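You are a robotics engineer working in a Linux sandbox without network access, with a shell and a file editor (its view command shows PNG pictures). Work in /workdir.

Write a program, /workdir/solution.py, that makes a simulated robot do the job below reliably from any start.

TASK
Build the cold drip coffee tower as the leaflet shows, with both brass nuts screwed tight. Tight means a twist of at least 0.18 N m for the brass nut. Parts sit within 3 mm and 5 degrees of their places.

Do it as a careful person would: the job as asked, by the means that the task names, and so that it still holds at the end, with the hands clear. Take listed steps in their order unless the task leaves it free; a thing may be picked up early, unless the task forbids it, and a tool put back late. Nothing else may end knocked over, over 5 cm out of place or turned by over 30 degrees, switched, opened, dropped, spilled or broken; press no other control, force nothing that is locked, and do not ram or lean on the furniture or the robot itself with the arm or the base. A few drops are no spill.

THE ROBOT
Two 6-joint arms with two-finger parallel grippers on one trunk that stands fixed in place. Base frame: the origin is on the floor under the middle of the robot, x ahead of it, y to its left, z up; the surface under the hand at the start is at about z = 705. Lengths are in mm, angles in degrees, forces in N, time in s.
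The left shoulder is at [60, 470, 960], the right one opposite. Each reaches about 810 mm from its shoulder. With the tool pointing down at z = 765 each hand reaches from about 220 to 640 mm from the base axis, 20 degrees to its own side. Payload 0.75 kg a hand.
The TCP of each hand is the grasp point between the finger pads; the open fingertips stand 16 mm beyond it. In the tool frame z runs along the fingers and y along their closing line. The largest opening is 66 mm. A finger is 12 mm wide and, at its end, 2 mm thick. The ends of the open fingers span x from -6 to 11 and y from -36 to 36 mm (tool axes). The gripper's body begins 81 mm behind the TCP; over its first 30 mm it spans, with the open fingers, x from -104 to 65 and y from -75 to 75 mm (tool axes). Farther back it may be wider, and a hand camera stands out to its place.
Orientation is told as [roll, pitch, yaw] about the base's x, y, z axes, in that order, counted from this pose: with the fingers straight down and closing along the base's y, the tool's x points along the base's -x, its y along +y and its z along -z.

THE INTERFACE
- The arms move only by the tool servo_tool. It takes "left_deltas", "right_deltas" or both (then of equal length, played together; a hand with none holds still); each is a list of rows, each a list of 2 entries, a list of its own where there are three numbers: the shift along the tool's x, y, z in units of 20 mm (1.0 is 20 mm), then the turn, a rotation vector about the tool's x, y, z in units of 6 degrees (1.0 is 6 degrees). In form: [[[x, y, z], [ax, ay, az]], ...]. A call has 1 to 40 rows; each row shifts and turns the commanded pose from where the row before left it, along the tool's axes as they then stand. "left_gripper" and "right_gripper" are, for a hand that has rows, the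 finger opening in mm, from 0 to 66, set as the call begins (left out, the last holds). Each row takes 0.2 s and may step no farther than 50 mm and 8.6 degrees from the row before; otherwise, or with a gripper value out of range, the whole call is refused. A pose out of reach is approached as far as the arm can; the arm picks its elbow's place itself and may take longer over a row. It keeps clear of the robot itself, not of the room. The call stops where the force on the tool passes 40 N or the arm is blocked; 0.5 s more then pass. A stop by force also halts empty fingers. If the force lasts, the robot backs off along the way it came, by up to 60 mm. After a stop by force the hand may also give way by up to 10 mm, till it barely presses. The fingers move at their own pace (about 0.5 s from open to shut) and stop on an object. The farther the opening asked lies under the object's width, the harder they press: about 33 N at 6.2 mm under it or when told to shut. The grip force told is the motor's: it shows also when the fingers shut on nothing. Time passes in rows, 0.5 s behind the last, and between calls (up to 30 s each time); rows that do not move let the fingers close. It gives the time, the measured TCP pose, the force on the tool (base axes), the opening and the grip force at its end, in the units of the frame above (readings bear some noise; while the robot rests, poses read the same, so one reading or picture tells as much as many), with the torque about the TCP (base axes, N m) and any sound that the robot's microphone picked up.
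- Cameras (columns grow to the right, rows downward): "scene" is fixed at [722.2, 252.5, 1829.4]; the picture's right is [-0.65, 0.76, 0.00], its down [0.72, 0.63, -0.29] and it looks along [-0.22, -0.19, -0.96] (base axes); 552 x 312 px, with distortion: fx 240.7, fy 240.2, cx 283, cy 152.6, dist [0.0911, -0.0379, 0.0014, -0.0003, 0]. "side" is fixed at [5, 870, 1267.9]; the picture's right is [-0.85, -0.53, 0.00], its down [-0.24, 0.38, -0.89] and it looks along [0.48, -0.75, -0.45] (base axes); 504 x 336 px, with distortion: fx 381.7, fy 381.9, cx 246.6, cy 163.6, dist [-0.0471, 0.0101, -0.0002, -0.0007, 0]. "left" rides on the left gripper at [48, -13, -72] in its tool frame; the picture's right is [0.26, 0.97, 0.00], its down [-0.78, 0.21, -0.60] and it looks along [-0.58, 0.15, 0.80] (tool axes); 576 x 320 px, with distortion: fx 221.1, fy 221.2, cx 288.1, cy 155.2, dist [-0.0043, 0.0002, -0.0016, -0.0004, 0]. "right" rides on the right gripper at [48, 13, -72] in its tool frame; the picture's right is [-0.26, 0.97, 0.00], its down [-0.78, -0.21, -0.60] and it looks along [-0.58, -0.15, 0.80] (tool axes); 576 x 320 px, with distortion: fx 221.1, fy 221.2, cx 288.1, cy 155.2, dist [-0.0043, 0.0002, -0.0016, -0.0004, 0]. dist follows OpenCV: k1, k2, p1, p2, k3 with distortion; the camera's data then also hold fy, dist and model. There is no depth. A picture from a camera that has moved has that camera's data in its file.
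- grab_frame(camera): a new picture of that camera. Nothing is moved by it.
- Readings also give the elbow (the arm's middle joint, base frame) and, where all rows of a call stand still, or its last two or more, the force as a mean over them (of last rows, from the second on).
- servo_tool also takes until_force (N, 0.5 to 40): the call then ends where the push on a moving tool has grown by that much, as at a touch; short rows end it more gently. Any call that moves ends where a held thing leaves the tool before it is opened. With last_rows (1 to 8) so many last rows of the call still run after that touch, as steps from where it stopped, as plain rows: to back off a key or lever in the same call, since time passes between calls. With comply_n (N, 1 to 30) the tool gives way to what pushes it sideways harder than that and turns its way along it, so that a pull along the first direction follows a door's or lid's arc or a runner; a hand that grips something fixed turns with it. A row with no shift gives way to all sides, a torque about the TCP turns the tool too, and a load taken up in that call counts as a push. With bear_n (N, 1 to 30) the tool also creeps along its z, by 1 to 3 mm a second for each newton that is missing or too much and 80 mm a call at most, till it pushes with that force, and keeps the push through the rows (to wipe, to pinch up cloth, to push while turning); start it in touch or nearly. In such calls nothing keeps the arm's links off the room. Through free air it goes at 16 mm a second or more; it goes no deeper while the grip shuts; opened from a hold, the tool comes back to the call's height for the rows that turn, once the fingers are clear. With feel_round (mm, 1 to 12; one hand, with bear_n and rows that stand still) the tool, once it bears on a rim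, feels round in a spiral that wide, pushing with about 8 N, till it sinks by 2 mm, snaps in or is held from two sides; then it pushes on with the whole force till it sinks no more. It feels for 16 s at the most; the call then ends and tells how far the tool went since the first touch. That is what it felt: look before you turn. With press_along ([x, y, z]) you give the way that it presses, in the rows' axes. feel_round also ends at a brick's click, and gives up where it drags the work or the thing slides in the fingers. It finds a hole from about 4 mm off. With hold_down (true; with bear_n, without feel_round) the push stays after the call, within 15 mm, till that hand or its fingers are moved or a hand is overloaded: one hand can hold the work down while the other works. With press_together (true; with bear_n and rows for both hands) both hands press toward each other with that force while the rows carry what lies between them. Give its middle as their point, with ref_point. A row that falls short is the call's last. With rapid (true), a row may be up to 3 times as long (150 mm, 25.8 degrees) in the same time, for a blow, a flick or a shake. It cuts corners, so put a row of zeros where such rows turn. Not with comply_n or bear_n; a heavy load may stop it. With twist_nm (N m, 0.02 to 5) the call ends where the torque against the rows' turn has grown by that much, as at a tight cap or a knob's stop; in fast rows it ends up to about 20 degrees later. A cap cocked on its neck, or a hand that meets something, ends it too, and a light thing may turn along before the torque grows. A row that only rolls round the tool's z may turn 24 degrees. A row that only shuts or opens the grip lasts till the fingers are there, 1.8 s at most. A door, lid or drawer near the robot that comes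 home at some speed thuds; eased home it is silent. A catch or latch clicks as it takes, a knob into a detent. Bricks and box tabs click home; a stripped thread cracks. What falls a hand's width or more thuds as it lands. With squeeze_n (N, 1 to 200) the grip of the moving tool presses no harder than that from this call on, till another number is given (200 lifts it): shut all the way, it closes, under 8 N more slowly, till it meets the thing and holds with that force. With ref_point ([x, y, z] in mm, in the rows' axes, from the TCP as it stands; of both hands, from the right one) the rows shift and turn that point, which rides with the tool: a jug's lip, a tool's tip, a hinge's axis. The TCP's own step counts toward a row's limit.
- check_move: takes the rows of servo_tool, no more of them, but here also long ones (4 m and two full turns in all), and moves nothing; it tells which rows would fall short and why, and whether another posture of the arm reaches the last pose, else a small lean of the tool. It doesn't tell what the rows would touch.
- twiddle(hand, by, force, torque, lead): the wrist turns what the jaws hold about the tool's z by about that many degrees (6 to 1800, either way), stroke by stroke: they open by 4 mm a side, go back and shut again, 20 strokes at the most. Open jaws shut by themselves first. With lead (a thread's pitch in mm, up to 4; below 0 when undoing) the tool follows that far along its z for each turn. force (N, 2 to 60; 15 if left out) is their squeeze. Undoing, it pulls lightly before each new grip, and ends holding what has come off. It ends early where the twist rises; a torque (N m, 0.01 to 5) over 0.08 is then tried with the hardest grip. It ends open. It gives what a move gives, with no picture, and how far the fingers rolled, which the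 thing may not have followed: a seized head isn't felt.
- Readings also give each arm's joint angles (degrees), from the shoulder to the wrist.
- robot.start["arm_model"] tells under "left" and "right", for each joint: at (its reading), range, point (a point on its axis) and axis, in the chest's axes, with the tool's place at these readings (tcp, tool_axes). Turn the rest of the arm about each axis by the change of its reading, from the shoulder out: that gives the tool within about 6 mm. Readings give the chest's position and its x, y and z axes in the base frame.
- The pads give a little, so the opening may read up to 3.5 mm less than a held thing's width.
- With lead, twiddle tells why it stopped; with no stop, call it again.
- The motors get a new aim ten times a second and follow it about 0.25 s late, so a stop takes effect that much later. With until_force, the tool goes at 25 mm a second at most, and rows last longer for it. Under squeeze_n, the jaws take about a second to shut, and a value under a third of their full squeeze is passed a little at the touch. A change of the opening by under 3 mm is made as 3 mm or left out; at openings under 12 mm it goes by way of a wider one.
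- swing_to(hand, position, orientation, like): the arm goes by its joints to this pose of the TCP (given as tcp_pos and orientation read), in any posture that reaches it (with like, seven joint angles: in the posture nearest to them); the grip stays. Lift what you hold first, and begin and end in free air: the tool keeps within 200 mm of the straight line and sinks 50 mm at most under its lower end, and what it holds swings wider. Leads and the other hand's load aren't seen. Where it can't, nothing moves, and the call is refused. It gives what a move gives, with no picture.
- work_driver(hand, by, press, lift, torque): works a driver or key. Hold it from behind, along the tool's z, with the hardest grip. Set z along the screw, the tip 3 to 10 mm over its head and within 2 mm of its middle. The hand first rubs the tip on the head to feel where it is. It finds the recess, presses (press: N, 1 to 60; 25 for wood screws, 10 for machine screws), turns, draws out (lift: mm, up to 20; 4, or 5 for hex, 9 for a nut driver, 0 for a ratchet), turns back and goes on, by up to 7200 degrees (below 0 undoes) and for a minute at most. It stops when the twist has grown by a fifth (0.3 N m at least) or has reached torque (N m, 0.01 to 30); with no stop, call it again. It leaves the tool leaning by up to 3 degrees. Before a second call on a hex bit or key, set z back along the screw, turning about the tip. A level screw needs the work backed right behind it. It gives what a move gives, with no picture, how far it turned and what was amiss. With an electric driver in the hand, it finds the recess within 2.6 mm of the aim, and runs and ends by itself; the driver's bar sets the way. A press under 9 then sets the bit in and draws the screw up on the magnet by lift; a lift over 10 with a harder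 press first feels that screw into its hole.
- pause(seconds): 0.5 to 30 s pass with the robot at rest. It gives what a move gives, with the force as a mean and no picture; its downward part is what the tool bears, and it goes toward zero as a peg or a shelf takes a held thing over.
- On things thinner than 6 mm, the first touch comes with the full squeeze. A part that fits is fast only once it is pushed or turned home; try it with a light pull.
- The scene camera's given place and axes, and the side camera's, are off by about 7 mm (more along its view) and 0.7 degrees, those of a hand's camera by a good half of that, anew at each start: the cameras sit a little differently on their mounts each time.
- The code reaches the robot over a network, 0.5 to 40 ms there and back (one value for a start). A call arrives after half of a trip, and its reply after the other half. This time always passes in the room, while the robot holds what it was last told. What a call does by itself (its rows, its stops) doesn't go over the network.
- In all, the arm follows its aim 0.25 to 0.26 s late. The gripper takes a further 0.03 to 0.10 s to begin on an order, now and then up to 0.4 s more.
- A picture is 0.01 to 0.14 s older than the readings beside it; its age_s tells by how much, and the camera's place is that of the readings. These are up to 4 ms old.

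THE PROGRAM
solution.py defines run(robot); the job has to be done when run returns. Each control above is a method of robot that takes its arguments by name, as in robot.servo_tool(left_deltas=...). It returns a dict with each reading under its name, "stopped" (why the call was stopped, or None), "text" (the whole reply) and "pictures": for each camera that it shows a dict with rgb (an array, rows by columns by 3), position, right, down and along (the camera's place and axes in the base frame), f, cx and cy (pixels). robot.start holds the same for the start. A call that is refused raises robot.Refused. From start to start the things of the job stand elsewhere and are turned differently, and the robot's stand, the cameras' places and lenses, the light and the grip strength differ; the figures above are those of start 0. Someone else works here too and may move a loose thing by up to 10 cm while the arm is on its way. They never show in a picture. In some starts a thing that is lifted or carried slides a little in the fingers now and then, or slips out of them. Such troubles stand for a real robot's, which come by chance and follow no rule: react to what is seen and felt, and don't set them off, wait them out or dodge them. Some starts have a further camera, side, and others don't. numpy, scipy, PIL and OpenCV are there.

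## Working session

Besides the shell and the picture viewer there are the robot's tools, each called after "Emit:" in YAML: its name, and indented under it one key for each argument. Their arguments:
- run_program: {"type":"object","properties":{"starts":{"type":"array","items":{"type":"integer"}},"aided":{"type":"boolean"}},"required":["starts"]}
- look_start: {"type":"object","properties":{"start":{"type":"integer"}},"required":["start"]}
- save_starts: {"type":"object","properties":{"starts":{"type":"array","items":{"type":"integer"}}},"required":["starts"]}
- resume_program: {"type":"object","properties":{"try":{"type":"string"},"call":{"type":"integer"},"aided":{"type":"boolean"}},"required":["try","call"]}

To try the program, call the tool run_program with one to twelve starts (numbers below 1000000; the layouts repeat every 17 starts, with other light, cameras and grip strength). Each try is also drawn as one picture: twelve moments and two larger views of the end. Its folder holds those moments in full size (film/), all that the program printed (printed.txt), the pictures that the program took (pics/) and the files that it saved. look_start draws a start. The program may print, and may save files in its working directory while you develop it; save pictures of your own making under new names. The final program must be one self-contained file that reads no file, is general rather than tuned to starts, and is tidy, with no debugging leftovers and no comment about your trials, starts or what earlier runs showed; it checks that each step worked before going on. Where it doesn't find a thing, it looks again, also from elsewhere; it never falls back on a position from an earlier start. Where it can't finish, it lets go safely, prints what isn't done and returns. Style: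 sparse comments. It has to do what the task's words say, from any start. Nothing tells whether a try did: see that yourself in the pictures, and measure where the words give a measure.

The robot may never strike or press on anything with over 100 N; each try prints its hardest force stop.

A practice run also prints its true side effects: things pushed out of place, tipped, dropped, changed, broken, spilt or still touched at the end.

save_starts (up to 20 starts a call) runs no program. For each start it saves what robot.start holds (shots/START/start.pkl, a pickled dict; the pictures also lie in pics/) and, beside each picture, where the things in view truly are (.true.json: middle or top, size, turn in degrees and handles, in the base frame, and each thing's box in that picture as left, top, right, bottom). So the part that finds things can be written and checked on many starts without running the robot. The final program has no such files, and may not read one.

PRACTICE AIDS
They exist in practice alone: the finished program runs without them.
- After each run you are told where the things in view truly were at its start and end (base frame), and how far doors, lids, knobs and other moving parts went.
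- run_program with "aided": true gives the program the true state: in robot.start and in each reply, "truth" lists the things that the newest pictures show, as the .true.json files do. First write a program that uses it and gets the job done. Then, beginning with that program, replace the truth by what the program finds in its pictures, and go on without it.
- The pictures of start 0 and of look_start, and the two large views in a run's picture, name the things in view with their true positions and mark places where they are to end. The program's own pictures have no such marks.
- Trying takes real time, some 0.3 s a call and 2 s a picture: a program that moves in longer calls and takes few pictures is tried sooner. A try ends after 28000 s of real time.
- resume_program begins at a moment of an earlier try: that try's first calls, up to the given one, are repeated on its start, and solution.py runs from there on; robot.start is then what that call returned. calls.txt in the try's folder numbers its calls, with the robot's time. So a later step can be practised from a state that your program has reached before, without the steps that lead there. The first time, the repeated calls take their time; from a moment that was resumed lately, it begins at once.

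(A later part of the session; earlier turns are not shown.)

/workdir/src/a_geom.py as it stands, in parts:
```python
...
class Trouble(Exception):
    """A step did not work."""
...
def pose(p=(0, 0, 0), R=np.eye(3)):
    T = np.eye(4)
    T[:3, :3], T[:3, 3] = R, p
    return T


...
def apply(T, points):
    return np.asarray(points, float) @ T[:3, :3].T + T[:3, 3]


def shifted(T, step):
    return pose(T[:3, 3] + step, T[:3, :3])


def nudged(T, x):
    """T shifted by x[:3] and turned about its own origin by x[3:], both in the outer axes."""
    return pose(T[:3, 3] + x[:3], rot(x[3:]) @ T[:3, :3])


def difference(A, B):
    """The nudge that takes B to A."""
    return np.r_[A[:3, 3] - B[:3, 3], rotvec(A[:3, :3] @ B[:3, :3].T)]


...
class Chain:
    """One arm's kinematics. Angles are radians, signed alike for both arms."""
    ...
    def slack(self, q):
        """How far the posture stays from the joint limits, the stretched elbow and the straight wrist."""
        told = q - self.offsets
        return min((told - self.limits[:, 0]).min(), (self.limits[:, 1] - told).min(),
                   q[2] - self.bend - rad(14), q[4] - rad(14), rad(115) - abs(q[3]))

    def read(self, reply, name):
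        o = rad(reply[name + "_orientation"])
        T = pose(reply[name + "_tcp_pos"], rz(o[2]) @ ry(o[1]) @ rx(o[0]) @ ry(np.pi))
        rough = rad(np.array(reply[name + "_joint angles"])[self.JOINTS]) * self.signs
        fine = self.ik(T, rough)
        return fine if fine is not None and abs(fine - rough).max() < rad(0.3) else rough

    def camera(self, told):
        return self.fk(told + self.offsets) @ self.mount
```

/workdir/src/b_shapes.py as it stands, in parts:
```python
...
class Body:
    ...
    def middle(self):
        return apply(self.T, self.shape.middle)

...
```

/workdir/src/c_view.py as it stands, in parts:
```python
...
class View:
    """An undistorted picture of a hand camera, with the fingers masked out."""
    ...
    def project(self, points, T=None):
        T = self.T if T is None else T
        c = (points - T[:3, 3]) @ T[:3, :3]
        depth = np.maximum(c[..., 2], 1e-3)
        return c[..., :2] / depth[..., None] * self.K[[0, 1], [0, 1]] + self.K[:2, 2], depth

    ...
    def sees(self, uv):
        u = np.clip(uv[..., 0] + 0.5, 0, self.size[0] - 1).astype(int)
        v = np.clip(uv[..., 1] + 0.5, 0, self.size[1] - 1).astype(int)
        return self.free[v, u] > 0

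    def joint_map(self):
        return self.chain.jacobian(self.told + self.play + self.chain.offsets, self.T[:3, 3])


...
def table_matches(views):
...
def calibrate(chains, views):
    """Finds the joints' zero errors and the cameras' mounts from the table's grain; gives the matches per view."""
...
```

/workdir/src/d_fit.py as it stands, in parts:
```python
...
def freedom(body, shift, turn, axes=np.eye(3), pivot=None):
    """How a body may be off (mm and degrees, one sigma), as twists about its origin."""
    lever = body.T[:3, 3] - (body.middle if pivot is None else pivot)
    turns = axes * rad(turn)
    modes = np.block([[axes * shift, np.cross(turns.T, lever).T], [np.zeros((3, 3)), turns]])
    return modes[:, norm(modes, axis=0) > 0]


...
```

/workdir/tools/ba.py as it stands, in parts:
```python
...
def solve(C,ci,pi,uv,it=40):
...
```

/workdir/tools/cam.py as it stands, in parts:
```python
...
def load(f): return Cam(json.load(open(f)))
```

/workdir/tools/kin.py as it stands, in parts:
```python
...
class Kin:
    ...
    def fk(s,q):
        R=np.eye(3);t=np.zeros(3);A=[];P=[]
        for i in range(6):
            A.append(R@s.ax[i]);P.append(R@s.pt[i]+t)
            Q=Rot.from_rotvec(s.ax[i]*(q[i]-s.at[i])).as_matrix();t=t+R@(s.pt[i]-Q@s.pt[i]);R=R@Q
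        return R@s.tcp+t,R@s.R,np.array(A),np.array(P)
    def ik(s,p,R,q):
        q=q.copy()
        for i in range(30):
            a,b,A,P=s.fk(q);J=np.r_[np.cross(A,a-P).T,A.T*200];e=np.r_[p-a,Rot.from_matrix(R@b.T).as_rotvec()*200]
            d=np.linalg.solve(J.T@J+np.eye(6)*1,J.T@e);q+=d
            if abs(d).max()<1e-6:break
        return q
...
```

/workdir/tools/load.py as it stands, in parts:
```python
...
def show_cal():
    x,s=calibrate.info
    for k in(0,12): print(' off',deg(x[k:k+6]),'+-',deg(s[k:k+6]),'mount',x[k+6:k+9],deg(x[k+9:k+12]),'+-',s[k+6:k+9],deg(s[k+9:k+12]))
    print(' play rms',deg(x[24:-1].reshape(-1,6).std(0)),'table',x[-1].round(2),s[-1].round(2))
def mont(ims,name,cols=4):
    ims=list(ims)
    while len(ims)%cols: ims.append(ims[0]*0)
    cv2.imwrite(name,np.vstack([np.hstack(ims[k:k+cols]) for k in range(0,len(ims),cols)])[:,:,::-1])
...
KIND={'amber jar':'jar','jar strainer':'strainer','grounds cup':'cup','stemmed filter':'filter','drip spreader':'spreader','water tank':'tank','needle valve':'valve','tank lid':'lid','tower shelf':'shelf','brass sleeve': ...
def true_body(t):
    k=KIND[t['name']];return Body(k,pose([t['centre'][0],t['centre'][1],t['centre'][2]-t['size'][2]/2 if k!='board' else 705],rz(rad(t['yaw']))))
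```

```bash
cd /workdir && cat > /tmp/t.py <<'E'
exec(open('/workdir/tools/load.py').read())
S=pickle.load(open('shots/0/start.pkl','rb'));c=Chain(S,'right');pic=S['pictures']['right']
v=View(pic,c,c.read(S,'right'),66)
gx,gy=np.meshgrid(np.arange(200,741,20.),np.arange(-620,161,20.));Gd=np.c_[gx.ravel(),gy.ravel(),gx.ravel()*0+725]
wt=np.where(Gd[:,1]<-20,1,.35)*np.where(np.hypot(Gd[:,0]-60,Gd[:,1]+470)<720,1,.4)
rng=np.random.default_rng(0);cand=[]
while len(cand)<3000:
    p=np.array([rng.integers(22,48)*10,rng.integers(-56,-4)*10,rng.choice([990,1010,1040])],float);psi=rng.integers(-18,18)*10;th=rng.integers(-7,5)*5;ro=rng.integers(-4,5)*5
    T=pose(p,rz(rad(psi))@rx(rad(ro))@ry(rad(180-th)));q=c.ik(T)
    if q is None or c.slack(q)<rad(6) or abs(q[5])>rad(150):continue
    low=apply(T,np.array([(-104,-25,-100),(-104,25,-100),(0,75,-81),(0,-75,-81),(0,35,16),(0,-35,16)]))
    if low[:,2].min()<962 or low[:,1].max()>40:continue
    v.told=q;v.T=c.camera(q);uv,dep=v.project(Gd)
    free=cv2.erode(v.free,np.ones((17,17)));u=np.clip(uv,0,[575,319]).astype(int);d=Gd-v.T[:3,3];dist=norm(d,axis=1)
    val=(free[u[:,1],u[:,0]]>0)*(dep>50)*np.clip((-d[:,2]/dist)*(380/dist)**2,0,1)
    v.tool=c.fk(q);Gm=np.c_[v.joint_map(),np.kron(np.eye(2),v.tool[:3,:3])];Jm=v.joint_map()
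    cov=Jm@np.diag(PLAY**2)@Jm.T+np.diag([.5]*3+[rad(.08)]*3)**2*(150/max(val.sum(),10))
    arm=np.zeros((6,3));arm[0,0]=arm[1,1]=1;arm[:,2]=np.r_[np.cross(EZ,v.T[:3,3]-[450,-300,0]),EZ]
    Gm=np.c_[Gm,arm];cand.append(((*p,psi,th,ro),q,val,Gm.T@np.linalg.solve(cov,Gm)))
prior=np.diag(np.r_[[rad(2.5)]*6,[.6]*3,[rad(.3)]*3,100,100,1]**-2.)
def merit(sel):
    cnt=sum(cand[i][2] for i in sel);H=prior+sum(cand[i][3] for i in sel)
    return (wt*(1-np.exp(-cnt/1.3))).sum()/wt.sum()*100+.9*np.linalg.slogdet(H)[1]
sel=[]
for k in range(12): sel.append(max(range(3000),key=lambda i:merit(sel+[i])))
for r in range(2):
  for k in range(12): rest=sel[:k]+sel[k+1:];sel[k]=max(range(3000),key=lambda i:merit(rest+[i]) if i not in rest else -1e9)
def tour(o): return sum(max(abs(cand[a][1]-cand[b][1])*[2,2,2,1,1,1]) for a,b in zip(o,o[1:]))+abs(cand[o[0]][1][5]-.7)+abs(cand[o[-1]][1][0])*3
for it in range(20000):
    i,j=sorted(rng.integers(0,13,2));o=sel[:i]+sel[i:j][::-1]+sel[j:]
    if tour(o)<tour(sel)+rng.exponential(.3*(1-it/15000) if it<15000 else 1e-9):sel=o
for i in sel: print(tuple(int(x) for x in cand[i][0]),deg(cand[i][1]),cand[i][2].sum().round())
print(deg(np.sqrt(np.diag(np.linalg.inv(prior+sum(cand[i][3] for i in sel)))[1:6])))
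cnt=sum(cand[i][2] for i in sel).reshape(gx.shape)
for r in cnt.T[::-2]:print(''.join(str(min(9,int(x+.5))) for x in r[::-1]))
E
python /tmp/t.py
```

```text
(410, -130, 1040, -10, -20, 5) [ 36.98  36.05  42.52  19.11 110.83  51.47] 342.0
(440, -50, 1010, -40, -5, 10) [45.85 39.75 40.01  5.71 90.62 85.96] 324.0
(450, -420, 1040, -20, -30, 20) [ -4.9   21.57  71.22  26.56 111.44  14.17] 350.0
(260, -560, 990, 10, -10, 20) [-31.43 -10.79 118.47   7.92  93.18 -44.21] 281.0
(410, -520, 990, 110, -20, -10) [  0.59  -9.32 116.96 -18.53  57.63 -99.69] 339.0
(450, -470, 1040, 170, -35, 20) [  14.65  -10.22  114.13  -37.23   54.71 -145.47] 290.0
(470, -520, 1040, 90, -10, 10) [ -1.97  16.96  72.26 -10.51 100.26 -93.87] 340.0
(400, -110, 1010, 140, -35, 15) [ 59.05  41.82  43.57 -34.88 111.24 -93.83] 361.0
(230, -210, 1010, 90, -25, -10) [ 68.08   3.72  99.24 -17.83  97.16 -18.77] 313.0
(220, -210, 990, 10, -5, -5) [ 58.13  -3.82 108.33   0.4   82.55  48.27] 318.0
(420, -100, 1010, -70, -30, 20) [37.09 14.19 88.08 29.05 53.62 89.22] 351.0
(440, -510, 1010, -170, -35, 0) [-12.64 -13.41 121.29  19.68  40.95 146.02] 351.0
[0.05 0.08 0.05 0.07 0.29]
1111011111111211112222222222222222221111
1111111111122222222233333333233333332211
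1121221112222223343333333333333343333332
1122222111334433444444444444333444444443
0122223333444444555566555544333454444433
0111222223444455555566666565445555554444
1111133333444455555555655555444554444333
1122223333445666645554455554454444444332
1112222344556667655555555555554444554432
0112223345554455555554455555656555445533
1111233333454445666665554556665555556544
1111322233445444555655544566555555556543
1112233333444465555444455555554555555444
0011133333344444544444444444445554444444
```

```bash
cd /workdir && cat > src/e_arm.py <<'E'


# ---------------------------------------------------------------- moving an arm

STILL = [[0.0, 0.0, 0.0], [0.0, 0.0, 0.0]]
OPEN = 66.0


class Arm(Chain):
    """An arm that is steered in true poses, with its joints' sag and friction made up for."""

    def __init__(self, robot, name, arms):
        super().__init__(robot.start, name)
        self.robot, self.name, self.arms = robot, name, arms
        self.side = 1 if name == "left" else -1
        self.aim, self.way, self.held = None, np.ones(6), None
        self.note(robot.start)

    def note(self, reply):
        self.told = self.read(reply, self.name)
        self.opening = float(reply[self.name + "_opening"])

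    def call(self, control, **options):
        try:
            reply = getattr(self.robot, control)(**options)
        except self.robot.Refused as refusal:
            raise Trouble(f"the {self.name} arm refused a move: {refusal}")
        for arm in self.arms:
            arm.note(reply)
        return reply

    @property
    def q(self):
        return self.told + self.offsets

    @property
    def T(self):
        return self.fk(self.q)

    def lag(self, q, way):
        return rad([0, 1.1, 0.7, 0.1, -0.1, 0]) - rad([0.3, 0.8, 0.8, 0.35, 0.4, 0.6]) * way

    def command(self, q, way):
        return self.fk(q - self.offsets - self.lag(q, way))

    def anchor(self):
        """Sets the commanded pose anew, to hold the arm where it is."""
        q = self.told - self.lag(self.q, np.zeros(6))
        T = self.fk(q)
        R = T[:3, :3] @ ry(np.pi)
        turns = deg([np.arctan2(R[2, 1], R[2, 2]), -np.arcsin(R[2, 0]), np.arctan2(R[1, 0], R[0, 0])])
        self.call("swing_to", hand=self.name, position=T[:3, 3].tolist(), orientation=turns.tolist(),
                  like=np.insert(deg(q) * self.signs, 2, 0).tolist())
        self.aim = T

    def rows(self, aims):
        rows = []
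        for aim in aims:
            x = difference(aim, self.aim)
            n = int(max(norm(x[:3]) / 48, deg(norm(x[3:])) / 8.4)) + 1
            for _ in range(n):
                back = self.aim[:3, :3].T
                rows.append([(back @ x[:3] / n / 20).tolist(), (back @ deg(x[3:]) / n / 6).tolist()])
                self.aim = nudged(self.aim, x / n)
        return rows

    def send(self, aims, rest=0, **options):
        rows = self.rows(aims) + [STILL] * rest
        for k in range(0, len(rows), 40):
            reply = self.call("servo_tool", **{self.name + "_deltas": rows[k:k + 40]}, **options)
            if reply["stopped"]:
                self.aim = self.command(self.q, np.zeros(6))
                break
        return reply

    def aims_along(self, path, stride=32.0):
        aims, a = [], self.q
        for b in path:
            self.way = np.where(abs(b - a) > rad(0.05), np.sign(b - a), self.way)
            steps = np.linspace(a, b, 9)
            moves = np.array([difference(self.fk(v), self.fk(u)) for u, v in zip(steps, steps[1:])])
            n = int(8 * max(norm(moves[:, :3], axis=1).max() / stride, deg(norm(moves[:, 3:], axis=1)).max() / 7.5)) + 1
            aims += [self.command(a + (b - a) * k / n, self.way) for k in range(1, n + 1)]
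            a = b
        return aims

    def follow(self, path, stride=32.0, rest=1, **options):
        return self.send(self.aims_along(path, stride), rest, **options)

    def grip(self, opening, rest=3, **options):
        return self.send([], rest, **{self.name + "_gripper": float(opening)}, **options)

    def look(self):
        picture = self.robot.grab_frame(camera=self.name)["pictures"][self.name]
        return View(picture, self, self.told.copy(), self.opening)

    def hand_pose(self, x, y, z, heading, lean, roll=0):
        """A pose given for the right arm, mirrored for the left."""
        flip = -self.side
        return pose((x, y * flip, z), rz(rad(heading) * flip) @ rx(rad(roll) * flip) @ ry(rad(180 - lean)))


PARK = (260, -520, 1010, 0, 0)
SURVEY = [(220, -210, 990, 10, -5, -5), (410, -130, 1040, -10, -20, 5), (440, -50, 1010, -40, -5, 10),
          (420, -100, 1010, -70, -30, 20), (440, -510, 1010, -170, -35, 0), (450, -420, 1040, -20, -30, 20),
          (230, -210, 1010, 90, -25, -10), (400, -110, 1010, 140, -35, 15), (470, -520, 1040, 90, -10, 10),
          (450, -470, 1040, 170, -35, 20), (410, -520, 990, 110, -20, -10), (260, -560, 990, 10, -10, 20)]
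E
cat > dev/rec.py <<'E'


import pickle, time as _time, traceback
np.set_printoptions(precision=2, suppress=True, linewidth=220)
class Recorder:
    def __init__(s, robot):
        s.robot, s.start, s.Refused, s.log = robot, robot.start, robot.Refused, []
        s.f = open('log.pkl', 'wb'); pickle.dump(robot.start, s.f)
    def __getattr__(s, name):
        def f(**k):
            try: r = getattr(s.robot, name)(**k)
            except s.Refused as e:
                pickle.dump((name, k, str(e)), s.f); raise
            pickle.dump((name, k, dict(r)), s.f); s.f.flush(); s.log.append(name); s.last = r
            if 'truth' in r: s.truth = r['truth']
            return r
        return f
E
cat > dev/q1.py <<'E'
def run(robot):
    robot=Recorder(robot);arms=[];arms+=[Arm(robot,n,arms) for n in('left','right')]
    FR=[];V=[]
    def go(a,q):
        q0=a.q;r=a.follow([q],rest=2)
        if r['stopped']:print('STOP',r['stopped'])
        FR.append((a.name,q0,a.q,a.ik(a.aim,a.q),a.way.copy()))
    for a in arms:
        a.anchor();T=a.T
        if T[2,3]<1010: go(a,a.ik(shifted(T,[0,0,1010-T[2,3]])))
        go(a,a.ik(a.hand_pose(*PARK)))
    for a in arms:
        for s in SURVEY:
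            go(a,a.ik(a.hand_pose(*s)));V.append(a.look())
        for o in(50,30,12,66):
            a.grip(o);a.look()
        go(a,a.ik(a.hand_pose(*PARK)))
    pickle.dump(FR,open('fr.pkl','wb'))
E
cat > mk.sh <<'E'
#!/bin/sh
# usage: mk.sh [dev files...]  -> solution.py
cd /workdir && cat src/[a-y]_*.py "$@" > solution.py && python -c "compile(open('solution.py').read(),'s','exec')"
E
chmod +x mk.sh && ./mk.sh dev/rec.py dev/q1.py
```

```text
(no output)
```

Emit:
run_program:
  starts: [0,1,2,3,4,5]
  aided: true

```text
start 0: the program ran to its end; ended at 109 s after 71 calls; force stops 0; side effects: none; picture: runs/012_start0/film.png
truly, at the start (base frame, mm): amber jar middle [630.0, 236.0, 745.0], turned -84.0 degrees; jar strainer middle [486.0, 442.0, 719.0], turned 34.0 degrees; grounds cup middle [365.0, 391.0, 746.0], turned 162.0 degrees; stemmed filter middle [335.0, 285.0, 747.0], turned -166.0 degrees; drip spreader middle [513.0, 351.0, 721.0], turned 73.0 degrees; water tank middle [642.0, 139.0, 742.0], turned 143.0 degrees; needle valve middle [348.0, -260.0, 764.0], turned -88.0 degrees; tank lid middle [329.0, -336.0, 721.0], turned 145.0 degrees; tower shelf middle [594.0, -335.0, 719.0], turned -93.0 degrees; brass sleeve middle [433.0, -248.0, 756.0], turned -88.0 degrees; tower shelf middle [513.0, -330.0, 719.0], turned -88.0 degrees; brass sleeve middle [436.0, -363.0, 756.0], turned -88.0 degrees; brass nut middle [611.0, -189.0, 713.0], turned -128.0 degrees; brass nut middle [392.0, -417.0, 722.0], turned 147.0 degrees; glassware board middle [497.0, 305.0, 709.0], turned -90.0 degrees; drip tower base middle [522.0, -10.0, 817.0], turned -90.0 degrees
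truly, at the end (base frame, mm): amber jar middle [630.0, 236.0, 745.0], turned -84.0 degrees; jar strainer middle [486.0, 442.0, 719.0], turned 34.0 degrees; grounds cup middle [365.0, 391.0, 746.0], turned 162.0 degrees; stemmed filter middle [335.0, 285.0, 747.0], turned -166.0 degrees; drip spreader middle [513.0, 351.0, 721.0], turned 73.0 degrees; water tank middle [642.0, 139.0, 742.0], turned 143.0 degrees; needle valve middle [348.0, -260.0, 764.0], turned -88.0 degrees; tank lid middle [329.0, -336.0, 721.0], turned 145.0 degrees; tower shelf middle [594.0, -335.0, 719.0], turned -93.0 degrees; brass sleeve middle [433.0, -248.0, 756.0], turned -88.0 degrees; tower shelf middle [513.0, -330.0, 719.0], turned -88.0 degrees; brass sleeve middle [436.0, -363.0, 756.0], turned -88.0 degrees; brass nut middle [611.0, -189.0, 713.0], turned -128.0 degrees; brass nut middle [392.0, -417.0, 722.0], turned 147.0 degrees; teal gym shorts middle [420.0, -683.0, 740.0], its own corners (two of the hem, then the upper outer ends) [[469.0, -694.0, 706.0], [464.0, -577.0, 706.0], [353.0, -564.0, 710.0], [330.0, -712.0, 707.0]], the middle of its top edge [399.0, -606.0, 706.0], 18% lying open; tower parts board middle [475.0, -331.0, 719.0], turned -88.0 degrees
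truly, parts that move: coffee mill crank turns from 0 (shut) to 360 (open) degrees: 0 at the start, 0 to 0 on the way, 0 at the end

start 1: the program ran to its end; ended at 109 s after 71 calls; force stops 0; side effects: none; picture: runs/012_start1/film.png
truly, at the start (base frame, mm): amber jar middle [536.0, 46.0, 736.0], turned 78.0 degrees; jar strainer middle [406.0, 375.0, 722.0], turned -144.0 degrees; grounds cup middle [540.0, 251.0, 746.0], turned 167.0 degrees; stemmed filter middle [513.0, 395.0, 743.0], turned -175.0 degrees; drip spreader middle [240.0, 325.0, 721.0], turned 104.0 degrees; water tank middle [384.0, 183.0, 751.0], turned -140.0 degrees; needle valve middle [258.0, -295.0, 764.0], turned -87.0 degrees; tank lid middle [231.0, -393.0, 721.0], turned 9.0 degrees; tower shelf middle [531.0, -446.0, 719.0], turned -88.0 degrees; brass sleeve middle [342.0, -281.0, 756.0], turned -87.0 degrees; tower shelf middle [416.0, -448.0, 719.0], turned -88.0 degrees; brass sleeve middle [348.0, -396.0, 756.0], turned -87.0 degrees; brass nut middle [444.0, -282.0, 722.0], turned 176.0 degrees; brass nut middle [351.0, -478.0, 722.0], turned -129.0 degrees; drip tower base middle [422.0, -60.0, 817.0], turned -90.0 degrees; tower parts board middle [386.0, -364.0, 719.0], turned -87.0 degrees
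truly, at the end (base frame, mm): amber jar middle [536.0, 46.0, 736.0], turned 78.0 degrees; jar strainer middle [406.0, 375.0, 722.0], turned -144.0 degrees; grounds cup middle [540.0, 251.0, 746.0], turned 167.0 degrees; stemmed filter middle [513.0, 395.0, 743.0], turned -175.0 degrees; drip spreader middle [240.0, 325.0, 721.0], turned 104.0 degrees; water tank middle [384.0, 183.0, 751.0], turned -140.0 degrees; needle valve middle [258.0, -295.0, 764.0], turned -87.0 degrees; tank lid middle [231.0, -393.0, 721.0], turned 9.0 degrees; tower shelf middle [531.0, -446.0, 719.0], turned -88.0 degrees; brass sleeve middle [342.0, -281.0, 756.0], turned -87.0 degrees; tower shelf middle [416.0, -448.0, 719.0], turned -88.0 degrees; brass sleeve middle [348.0, -396.0, 756.0], turned -87.0 degrees; brass nut middle [444.0, -282.0, 722.0], turned 176.0 degrees; brass nut middle [351.0, -478.0, 722.0], turned -129.0 degrees; teal gym shorts middle [320.0, -733.0, 740.0], its own corners (two of the hem, then the upper outer ends) [[369.0, -744.0, 706.0], [364.0, -627.0, 706.0], [253.0, -614.0, 710.0], [230.0, -762.0, 707.0]], the middle of its top edge [299.0, -656.0, 706.0], 18% lying open; tower parts board middle [386.0, -364.0, 719.0], turned -87.0 degrees
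truly, parts that move: coffee mill crank turns from 0 (shut) to 360 (open) degrees: 0 at the start, 0 to 0 on the way, 0 at the end

start 2: the program ran to its end; ended at 110 s after 71 calls; force stops 0; side effects: none; picture: runs/012_start2/film.png
truly, at the start (base frame, mm): amber jar middle [485.0, 198.0, 740.0], turned -35.0 degrees; jar strainer middle [501.0, 457.0, 722.0], turned 79.0 degrees; grounds cup middle [614.0, 337.0, 746.0], turned -45.0 degrees; stemmed filter middle [392.0, 327.0, 747.0], turned 28.0 degrees; drip spreader middle [372.0, 454.0, 721.0], turned -26.0 degrees; water tank middle [625.0, 203.0, 742.0], turned -131.0 degrees; needle valve middle [368.0, -204.0, 764.0], turned -91.0 degrees; tank lid middle [339.0, -386.0, 721.0], turned 29.0 degrees; tower shelf middle [617.0, -284.0, 719.0], turned -91.0 degrees; brass sleeve middle [453.0, -196.0, 756.0], turned -91.0 degrees; tower shelf middle [530.0, -282.0, 719.0], turned -91.0 degrees; brass sleeve middle [451.0, -311.0, 756.0], turned -91.0 degrees; brass nut middle [461.0, -385.0, 722.0], turned -179.0 degrees; brass nut middle [639.0, -144.0, 713.0], turned 161.0 degrees; drip tower base middle [522.0, 40.0, 817.0], turned -90.0 degrees; glassware board middle [503.0, 347.0, 709.0], turned -89.0 degrees
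truly, at the end (base frame, mm): amber jar middle [485.0, 198.0, 740.0], turned -35.0 degrees; jar strainer middle [501.0, 457.0, 722.0], turned 79.0 degrees; grounds cup middle [614.0, 337.0, 746.0], turned -45.0 degrees; stemmed filter middle [392.0, 327.0, 747.0], turned 28.0 degrees; drip spreader middle [372.0, 454.0, 721.0], turned -26.0 degrees; water tank middle [625.0, 203.0, 742.0], turned -131.0 degrees; needle valve middle [368.0, -204.0, 764.0], turned -91.0 degrees; tank lid middle [339.0, -386.0, 721.0], turned 29.0 degrees; tower shelf middle [617.0, -284.0, 719.0], turned -91.0 degrees; brass sleeve middle [453.0, -196.0, 756.0], turned -91.0 degrees; tower shelf middle [530.0, -282.0, 719.0], turned -91.0 degrees; brass sleeve middle [451.0, -311.0, 756.0], turned -91.0 degrees; brass nut middle [461.0, -385.0, 722.0], turned -179.0 degrees; brass nut middle [639.0, -144.0, 713.0], turned 161.0 degrees; teal gym shorts middle [420.0, -633.0, 740.0], its own corners (two of the hem, then the upper outer ends) [[469.0, -644.0, 706.0], [464.0, -527.0, 706.0], [353.0, -514.0, 710.0], [330.0, -662.0, 707.0]], the middle of its top edge [399.0, -556.0, 706.0], 18% lying open; glassware board middle [503.0, 347.0, 709.0], turned -89.0 degrees
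truly, parts that move: coffee mill crank turns from 0 (shut) to 360 (open) degrees: 0 at the start, 0 to 0 on the way, 0 at the end

start 3: the program ran to its end; ended at 111 s after 71 calls; force stops 0; side effects: none; picture: runs/012_start3/film.png
truly, at the start (base frame, mm): amber jar middle [423.0, 259.0, 745.0], turned 63.0 degrees; jar strainer middle [385.0, 475.0, 722.0], turned 77.0 degrees; grounds cup middle [247.0, 240.0, 746.0], turned 160.0 degrees; stemmed filter middle [350.0, 396.0, 747.0], turned -66.0 degrees; drip spreader middle [221.0, 352.0, 720.0], turned 122.0 degrees; water tank middle [550.0, 81.0, 742.0], turned 4.0 degrees; needle valve middle [272.0, -200.0, 764.0], turned -90.0 degrees; tank lid middle [221.0, -310.0, 720.0], turned 73.0 degrees; tower shelf middle [522.0, -275.0, 719.0], turned -90.0 degrees; brass sleeve middle [357.0, -190.0, 756.0], turned -90.0 degrees; tower shelf middle [435.0, -275.0, 719.0], turned -90.0 degrees; brass sleeve middle [357.0, -305.0, 756.0], turned -90.0 degrees; brass nut middle [288.0, -388.0, 722.0], turned 47.0 degrees; brass nut middle [370.0, -408.0, 715.0], turned -137.0 degrees; drip tower base middle [422.0, 40.0, 817.0], turned -90.0 degrees; tower parts board middle [397.0, -275.0, 719.0], turned -90.0 degrees
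truly, at the end (base frame, mm): amber jar middle [423.0, 259.0, 745.0], turned 63.0 degrees; jar strainer middle [385.0, 475.0, 722.0], turned 77.0 degrees; grounds cup middle [247.0, 240.0, 746.0], turned 160.0 degrees; stemmed filter middle [350.0, 396.0, 747.0], turned -66.0 degrees; drip spreader middle [221.0, 352.0, 720.0], turned 122.0 degrees; water tank middle [550.0, 81.0, 742.0], turned 4.0 degrees; needle valve middle [272.0, -200.0, 764.0], turned -90.0 degrees; tank lid middle [221.0, -310.0, 720.0], turned 73.0 degrees; tower shelf middle [522.0, -275.0, 719.0], turned -90.0 degrees; brass sleeve middle [357.0, -190.0, 756.0], turned -90.0 degrees; tower shelf middle [435.0, -275.0, 719.0], turned -90.0 degrees; brass sleeve middle [357.0, -305.0, 756.0], turned -90.0 degrees; brass nut middle [288.0, -388.0, 722.0], turned 47.0 degrees; brass nut middle [370.0, -408.0, 715.0], turned -137.0 degrees; teal gym shorts middle [320.0, -633.0, 740.0], its own corners (two of the hem, then the upper outer ends) [[369.0, -644.0, 706.0], [364.0, -527.0, 706.0], [253.0, -514.0, 710.0], [230.0, -662.0, 707.0]], the middle of its top edge [299.0, -556.0, 706.0], 18% lying open; coffee mill crank middle [540.0, -687.0, 903.0], turned to 0.0 degrees (shut 0.0, open 360.0)
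truly, parts that move: coffee mill drawer slides from 0 (shut) to 75 (open) mm: 0 at the start, 0 to 0 on the way, 0 at the end; coffee mill crank turns from 0 (shut) to 360 (open) degrees: 0 at the start, 0 to 0 on the way, 0 at the end

start 4: the program ran to its end; ended at 108 s after 70 calls; force stops 0; side effects: none; picture: runs/012_start4/film.png
truly, at the start (base frame, mm): amber jar middle [525.0, 240.0, 745.0], turned 107.0 degrees; jar strainer middle [307.0, 481.0, 722.0], turned 101.0 degrees; grounds cup middle [496.0, 377.0, 746.0], turned 59.0 degrees; stemmed filter middle [422.0, 415.0, 747.0], turned -177.0 degrees; drip spreader middle [221.0, 427.0, 720.0], turned 9.0 degrees; water tank middle [400.0, 192.0, 742.0], turned -151.0 degrees; needle valve middle [268.0, -185.0, 764.0], turned -81.0 degrees; tank lid middle [220.0, -252.0, 718.0], turned -167.0 degrees; tower shelf middle [539.0, -185.0, 719.0], turned 124.0 degrees; brass sleeve middle [351.0, -162.0, 756.0], turned -81.0 degrees; tower shelf middle [441.0, -233.0, 719.0], turned -81.0 degrees; brass sleeve middle [369.0, -275.0, 756.0], turned -81.0 degrees; brass nut middle [317.0, -268.0, 722.0], turned 27.0 degrees; brass nut middle [348.0, -411.0, 713.0], turned 178.0 degrees; drip tower base middle [422.0, 40.0, 817.0], turned -90.0 degrees; tower parts board middle [404.0, -239.0, 719.0], turned -81.0 degrees
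truly, at the end (base frame, mm): amber jar middle [525.0, 240.0, 745.0], turned 107.0 degrees; jar strainer middle [307.0, 481.0, 722.0], turned 101.0 degrees; grounds cup middle [496.0, 377.0, 746.0], turned 59.0 degrees; stemmed filter middle [422.0, 415.0, 747.0], turned -177.0 degrees; drip spreader middle [221.0, 427.0, 720.0], turned 9.0 degrees; water tank middle [400.0, 192.0, 742.0], turned -151.0 degrees; needle valve middle [268.0, -185.0, 764.0], turned -81.0 degrees; tank lid middle [220.0, -252.0, 718.0], turned -167.0 degrees; tower shelf middle [539.0, -185.0, 719.0], turned 124.0 degrees; brass sleeve middle [351.0, -162.0, 756.0], turned -81.0 degrees; tower shelf middle [441.0, -233.0, 719.0], turned -81.0 degrees; brass sleeve middle [369.0, -275.0, 756.0], turned -81.0 degrees; brass nut middle [317.0, -268.0, 722.0], turned 27.0 degrees; brass nut middle [348.0, -411.0, 713.0], turned 178.0 degrees; teal gym shorts middle [320.0, -633.0, 740.0], its own corners (two of the hem, then the upper outer ends) [[369.0, -644.0, 706.0], [364.0, -527.0, 706.0], [253.0, -514.0, 710.0], [230.0, -662.0, 707.0]], the middle of its top edge [299.0, -556.0, 706.0], 18% lying open; coffee mill crank middle [540.0, -687.0, 903.0], turned to 0.0 degrees (shut 0.0, open 360.0)
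truly, parts that move: coffee mill crank turns from 0 (shut) to 360 (open) degrees: 0 at the start, 0 to 0 on the way, 0 at the end

start 5: the program ran to its end; ended at 110 s after 71 calls; force stops 0; side effects: none; picture: runs/012_start5/film.png
truly, at the start (base frame, mm): amber jar middle [469.0, 237.0, 745.0], turned -69.0 degrees; jar strainer middle [438.0, 413.0, 722.0], turned 17.0 degrees; grounds cup middle [601.0, 384.0, 746.0], turned 87.0 degrees; stemmed filter middle [497.0, 323.0, 747.0], turned 164.0 degrees; drip spreader middle [289.0, 340.0, 721.0], turned 27.0 degrees; water tank middle [581.0, 123.0, 742.0], turned -6.0 degrees; needle valve middle [322.0, -250.0, 764.0], turned -90.0 degrees; tank lid middle [288.0, -335.0, 721.0], turned -141.0 degrees; tower shelf middle [595.0, -381.0, 719.0], turned 97.0 degrees; brass sleeve middle [407.0, -240.0, 756.0], turned -90.0 degrees; tower shelf middle [485.0, -325.0, 719.0], turned -90.0 degrees; brass sleeve middle [407.0, -355.0, 756.0], turned -90.0 degrees; brass nut middle [316.0, -430.0, 722.0], turned -131.0 degrees; brass nut middle [364.0, -230.0, 722.0], turned 136.0 degrees; tower parts board middle [447.0, -325.0, 719.0], turned -90.0 degrees; drip tower base middle [472.0, -10.0, 817.0], turned -90.0 degrees
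truly, at the end (base frame, mm): amber jar middle [469.0, 237.0, 745.0], turned -69.0 degrees; jar strainer middle [438.0, 413.0, 722.0], turned 17.0 degrees; grounds cup middle [601.0, 384.0, 746.0], turned 87.0 degrees; stemmed filter middle [497.0, 323.0, 747.0], turned 164.0 degrees; drip spreader middle [289.0, 340.0, 721.0], turned 27.0 degrees; water tank middle [581.0, 123.0, 742.0], turned -6.0 degrees; needle valve middle [322.0, -250.0, 764.0], turned -90.0 degrees; tank lid middle [288.0, -335.0, 721.0], turned -141.0 degrees; tower shelf middle [595.0, -381.0, 719.0], turned 97.0 degrees; brass sleeve middle [407.0, -240.0, 756.0], turned -90.0 degrees; tower shelf middle [485.0, -325.0, 719.0], turned -90.0 degrees; brass sleeve middle [407.0, -355.0, 756.0], turned -90.0 degrees; brass nut middle [316.0, -430.0, 722.0], turned -131.0 degrees; brass nut middle [364.0, -230.0, 722.0], turned 136.0 degrees; teal gym shorts middle [370.0, -683.0, 740.0], its own corners (two of the hem, then the upper outer ends) [[419.0, -694.0, 706.0], [414.0, -577.0, 706.0], [303.0, -564.0, 710.0], [280.0, -712.0, 707.0]], the middle of its top edge [349.0, -606.0, 706.0], 18% lying open; tower parts board middle [447.0, -325.0, 719.0], turned -90.0 degrees
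truly, parts that move: coffee mill crank turns from 0 (shut) to 360 (open) degrees: 0 at the start, 0 to 0 on the way, 0 at the end
```

```bash
cd /workdir && cat >> tools/load.py <<'E'
def read_log(run):
    f=open(glob.glob(f'/workdir/runs/{run}*/log.pkl')[0] if not os.path.exists(f'/workdir/runs/{run}/log.pkl') else f'/workdir/runs/{run}/log.pkl','rb');S=pickle.load(f);L=[]
    while True:
        try:L.append(pickle.load(f))
        except Exception:break
    return S,L
def log_views(run,n=None):
    S,L=read_log(run);C={h:Chain(S,h) for h in('left','right')};last=S;V=[];TR={}
    for name,k,r in L:
        if isinstance(r,str):continue
        if 'time' in r:last=r
        if name=='grab_frame' and k['camera'] in C:
            h=k['camera'];V.append(View(r['pictures'][h],C[h],C[h].read(last,h),last[h+'_opening']));V[-1].truth=r.get('truth')
            for t in r.get('truth',[]):
                if t['name'] in KIND: TR[t['name'],tuple(np.round(np.array(t['centre'])/10))]=t
            if len(V)==n:break
    return S,C,V,list(TR.values())
def check_truth(V,TR,kinds=('tank','strainer','shelf','cup','sleeve','filter','lid','spreader','base')):
    B=[true_body(t) for t in TR];o=[]
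    for b,tt in zip(B,TR):
        if tt['tilt'] or b.kind not in kinds:continue
        vs=sorted([v for v in V if v.sees(v.project(b.middle[None])[0])[0]],key=lambda v:norm(v.T[:3,3]-b.middle))[:12]
        m=b.middle;fit([(b,freedom(b,(3,3,3),(.3,.3,1)))],vs,B);o.append(f'{b.kind[:3]}{b.middle-m}'.replace('  ',' '))
    print('  ',*o)
E
cat > /tmp/t.py <<'E'
exec(open('/workdir/tools/load.py').read())
for s in map(int,sys.argv[1:]):
    S,C,V,TR=log_views(f'012_start{s}');V=V[:12]+V[16:28];t=time.time();M=table_matches(V);pickle.dump(M,open(f'runs/012_start{s}/M.pkl','wb'))
    tm=table_matches;table_matches=lambda v:M;t1=time.time();n=calibrate(list(C.values()),V);table_matches=tm;print(s,n,round(t1-t,1),round(time.time()-t1,1));show_cal();check_truth(V,TR)
    if s==0: mont([np.where(v.free[...,None]>0,v.rgb,v.rgb//2+np.uint8([60,0,60])) for v in V],'v/a.png')
E
python /tmp/t.py 0 1 2 > /tmp/o1 & python /tmp/t.py 3 4 5 > /tmp/o2; wait; cat /tmp/o1 /tmp/o2
```

```text
0 [ 43 246 104 255 104  90 134 255 149 134 155 124  29 248 106 249 139 107  62 230 144 157 123  45] 9.7 0.4
 off [-1.27  0.31 -0.23  1.49 -2.34 -0.97] +- [0.15 0.25 0.26 0.1  0.14 0.43] mount [ 0.83 -1.35  0.55] [-0.12  0.14 -0.  ] +- [0.99 0.68 1.27] [0.12 0.09 0.39]
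 off [-1.14 -0.25  0.42  1.15  1.16  1.55] +- [0.15 0.26 0.26 0.09 0.15 0.44] mount [-1.41  3.04 -2.65] [-0.04  0.11 -0.03] +- [1.01 0.81 1.32] [0.13 0.1  0.39]
 play rms [0.01 0.02 0.01 0.05 0.02 0.09] table -0.09 0.48
   cup[ 6.75 -3.24 -3.04] fil[ 5.53 -2.39 -3.43] spr[ 6.05 -5.33 -1.41] tan[ 4.63 -6.86 -1.87] lid[-3.51 -1.93 -5.18] she[ 0.33 -4.55 -7.02] sle[-2.84 -3.09 -2.14] she[-3.85 -5.04 -2.08] sle[-3.77 -3.23 -3.07] bas[ 2.25 -4.89 -0.33]
1 [191 216 219 407 244 237 320 655 403 228 288 266 203 759 571 578 505 539 300 802 450 548 399 236] 9.0 0.5
 off [-0.44  0.18 -0.16  0.84  1.5   1.6 ] +- [0.11 0.17 0.2  0.09 0.13 0.42] mount [0.49 2.02 0.99] [-0.05 -0.17 -0.01] +- [0.66 0.54 0.92] [0.08 0.08 0.39]
 off [-0.35 -0.17  0.18  0.62  2.64 -3.51] +- [0.09 0.12 0.17 0.06 0.12 0.41] mount [-2.3   5.03  4.53] [-0.29 -0.41 -0.21] +- [0.55 0.47 0.8 ] [0.06 0.06 0.39]
 play rms [0.02 0.02 0.02 0.07 0.03 0.07] table 0.11 0.47
   str[-3.9 -0.55 -1.6 ] cup[-3.51 -0.72 -2.93] spr[-4.05 0.36 -0.91] tan[-4.79 -0.25 -2.9 ] lid[-9.07 1.53 -3.12] she[-7.32 0.46 -3.39] sle[-7.04 0.06 -1.65] she[-8.47 1.26 -1.22] sle[-8.38 0.8 -1.33] bas[-5.61 -0.67 3.45]
2 [  8 175 109 171  70 108 120 237  95  75  95  53  55 500 263 360 278 279 163 197 261 292 246 114] 8.1 0.4
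 off [-0.71  0.72 -0.5   3.85  1.49  0.8 ] +- [0.15 0.25 0.27 0.11 0.15 0.44] mount [-1.66 -0.48  1.29] [ 0.13 -0.5   0.04] +- [0.99 0.69 1.3 ] [0.12 0.1  0.39]
 off [-1.23 -0.36  0.29  4.97 -0.47 -1.11] +- [0.14 0.2  0.23 0.07 0.13 0.42] mount [ 4.8  -1.59 -3.38] [ 0.03 -0.14  0.03] +- [0.81 0.63 1.12] [0.09 0.07 0.39]
 play rms [0.02 0.02 0.02 0.07 0.04 0.23] table 0.05 0.48
   str[-2.55 5.39 -1.68] cup[-1.22 4.99 -2.84] fil[-2.87 4.37 -2.59] spr[-3.52 4.49 -0.29] tan[-0.94 4.71 -2.15] lid[-0.43 5.  -3.35] she[ 2.11 6.76 -4.27] sle[-0.65 4.69 -0.68] she[-1.3  5.43 -0.7 ] sle[-0.18 4.65 -1.62] bas[-0.03 6.33 -0.53]
3 [ 76 141 101 194 109 151  70 202  58 169  17  41 106 446 358 385 323 266 123 459 211 358 111 113] 9.4 0.4
 off [-0.09  0.34 -0.25  1.47  1.4   0.03] +- [0.15 0.26 0.28 0.13 0.15 0.44] mount [-1.97 -0.41 -0.41] [-0.04  0.2   0.02] +- [0.95 0.67 1.29] [0.11 0.1  0.39]
 off [ 0.45  0.16 -0.18  0.07 -0.37  0.57] +- [0.12 0.18 0.2  0.08 0.13 0.42] mount [-1.85  4.56  4.03] [ 0.26 -0.13 -0.1 ] +- [0.72 0.53 1.03] [0.08 0.07 0.39]
 play rms [0.02 0.03 0.02 0.08 0.03 0.14] table 0.07 0.48
   str[-3.21 3.23 -0.8 ] cup[-2.53 2.31 -0.96] fil[-2.6  2.1 -2.41] tan[ 0.18 4.01 -2.4 ] she[ 0.81 3.96 -1.29] sle[ 0.56 2.44 -1.24] she[ 1.18 3.34 -0.7 ] sle[ 1.08 2.34 -1.58] bas[-0.17 3.97 3.56]
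4 [320 342 412 482 105 197 375 682 285 146 420 176 165 377 315 368 244 235 104 381 105 258  75  65] 9.4 0.5
 off [ 1.46 -0.34  0.44 -2.4   1.04  0.27] +- [0.11 0.14 0.18 0.08 0.12 0.42] mount [ 0.21 -1.44  3.31] [-0.34 -0.02  0.04] +- [0.63 0.51 0.89] [0.07 0.06 0.39]
 off [ 1.47 -0.    0.   -2.41 -1.75  1.27] +- [0.11 0.17 0.2  0.08 0.13 0.42] mount [ 0.62 -1.88  2.05] [-0.07  0.18  0.08] +- [0.7  0.54 0.97] [0.08 0.07 0.39]
 play rms [0.02 0.01 0.01 0.06 0.03 0.09] table 0.15 0.47
   cup[-3.11 2.99 -1.66] fil[-4.44 2.25 -3.19] tan[-2.27 2.29 -0.26] she[ 2.04 4.27 -1.85] sle[ 1.67 1.86 -2.26] she[ 3.35 2.82 -1.02] sle[ 3.33 1.83 -2.42] bas[0.35 3.78 3.4 ]
5 [ 87 243 141 179 112 165  75 272 208 141 136 118  81 310 162 186 176 203  76 241 166 225 123  62] 8.3 0.4
 off [-0.81 -0.05 -0.12  2.09  0.45  1.43] +- [0.14 0.22 0.23 0.09 0.14 0.43] mount [ 3.46  5.76 -4.86] [ 0.11  0.42 -0.11] +- [0.88 0.61 1.15] [0.1  0.09 0.39]
 off [-0.09 -0.1   0.27  0.42 -0.2  -2.92] +- [0.14 0.22 0.23 0.09 0.14 0.43] mount [ 1.69  0.15 -1.42] [-0.18  0.29 -0.07] +- [0.87 0.71 1.21] [0.11 0.09 0.39]
 play rms [0.02 0.02 0.02 0.06 0.03 0.08] table -0.17 0.48
   str[ 0.09 -1.14 -1.94] cup[-0.5  0.69 -1.28] fil[ 0.45 -0.05 -3.12] spr[ 0.35 -0.47 -1.56] tan[ 1.09 0.57 -3.09] lid[-0.79 1.23 -4.91] she[ 1.58 1.37 -4.06] sle[-0.2  1.38 -2.79] she[-0.07 1.04 -2.35] sle[-0.3  0.86 -2.34] bas[0.72 0.93 0.08]
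```

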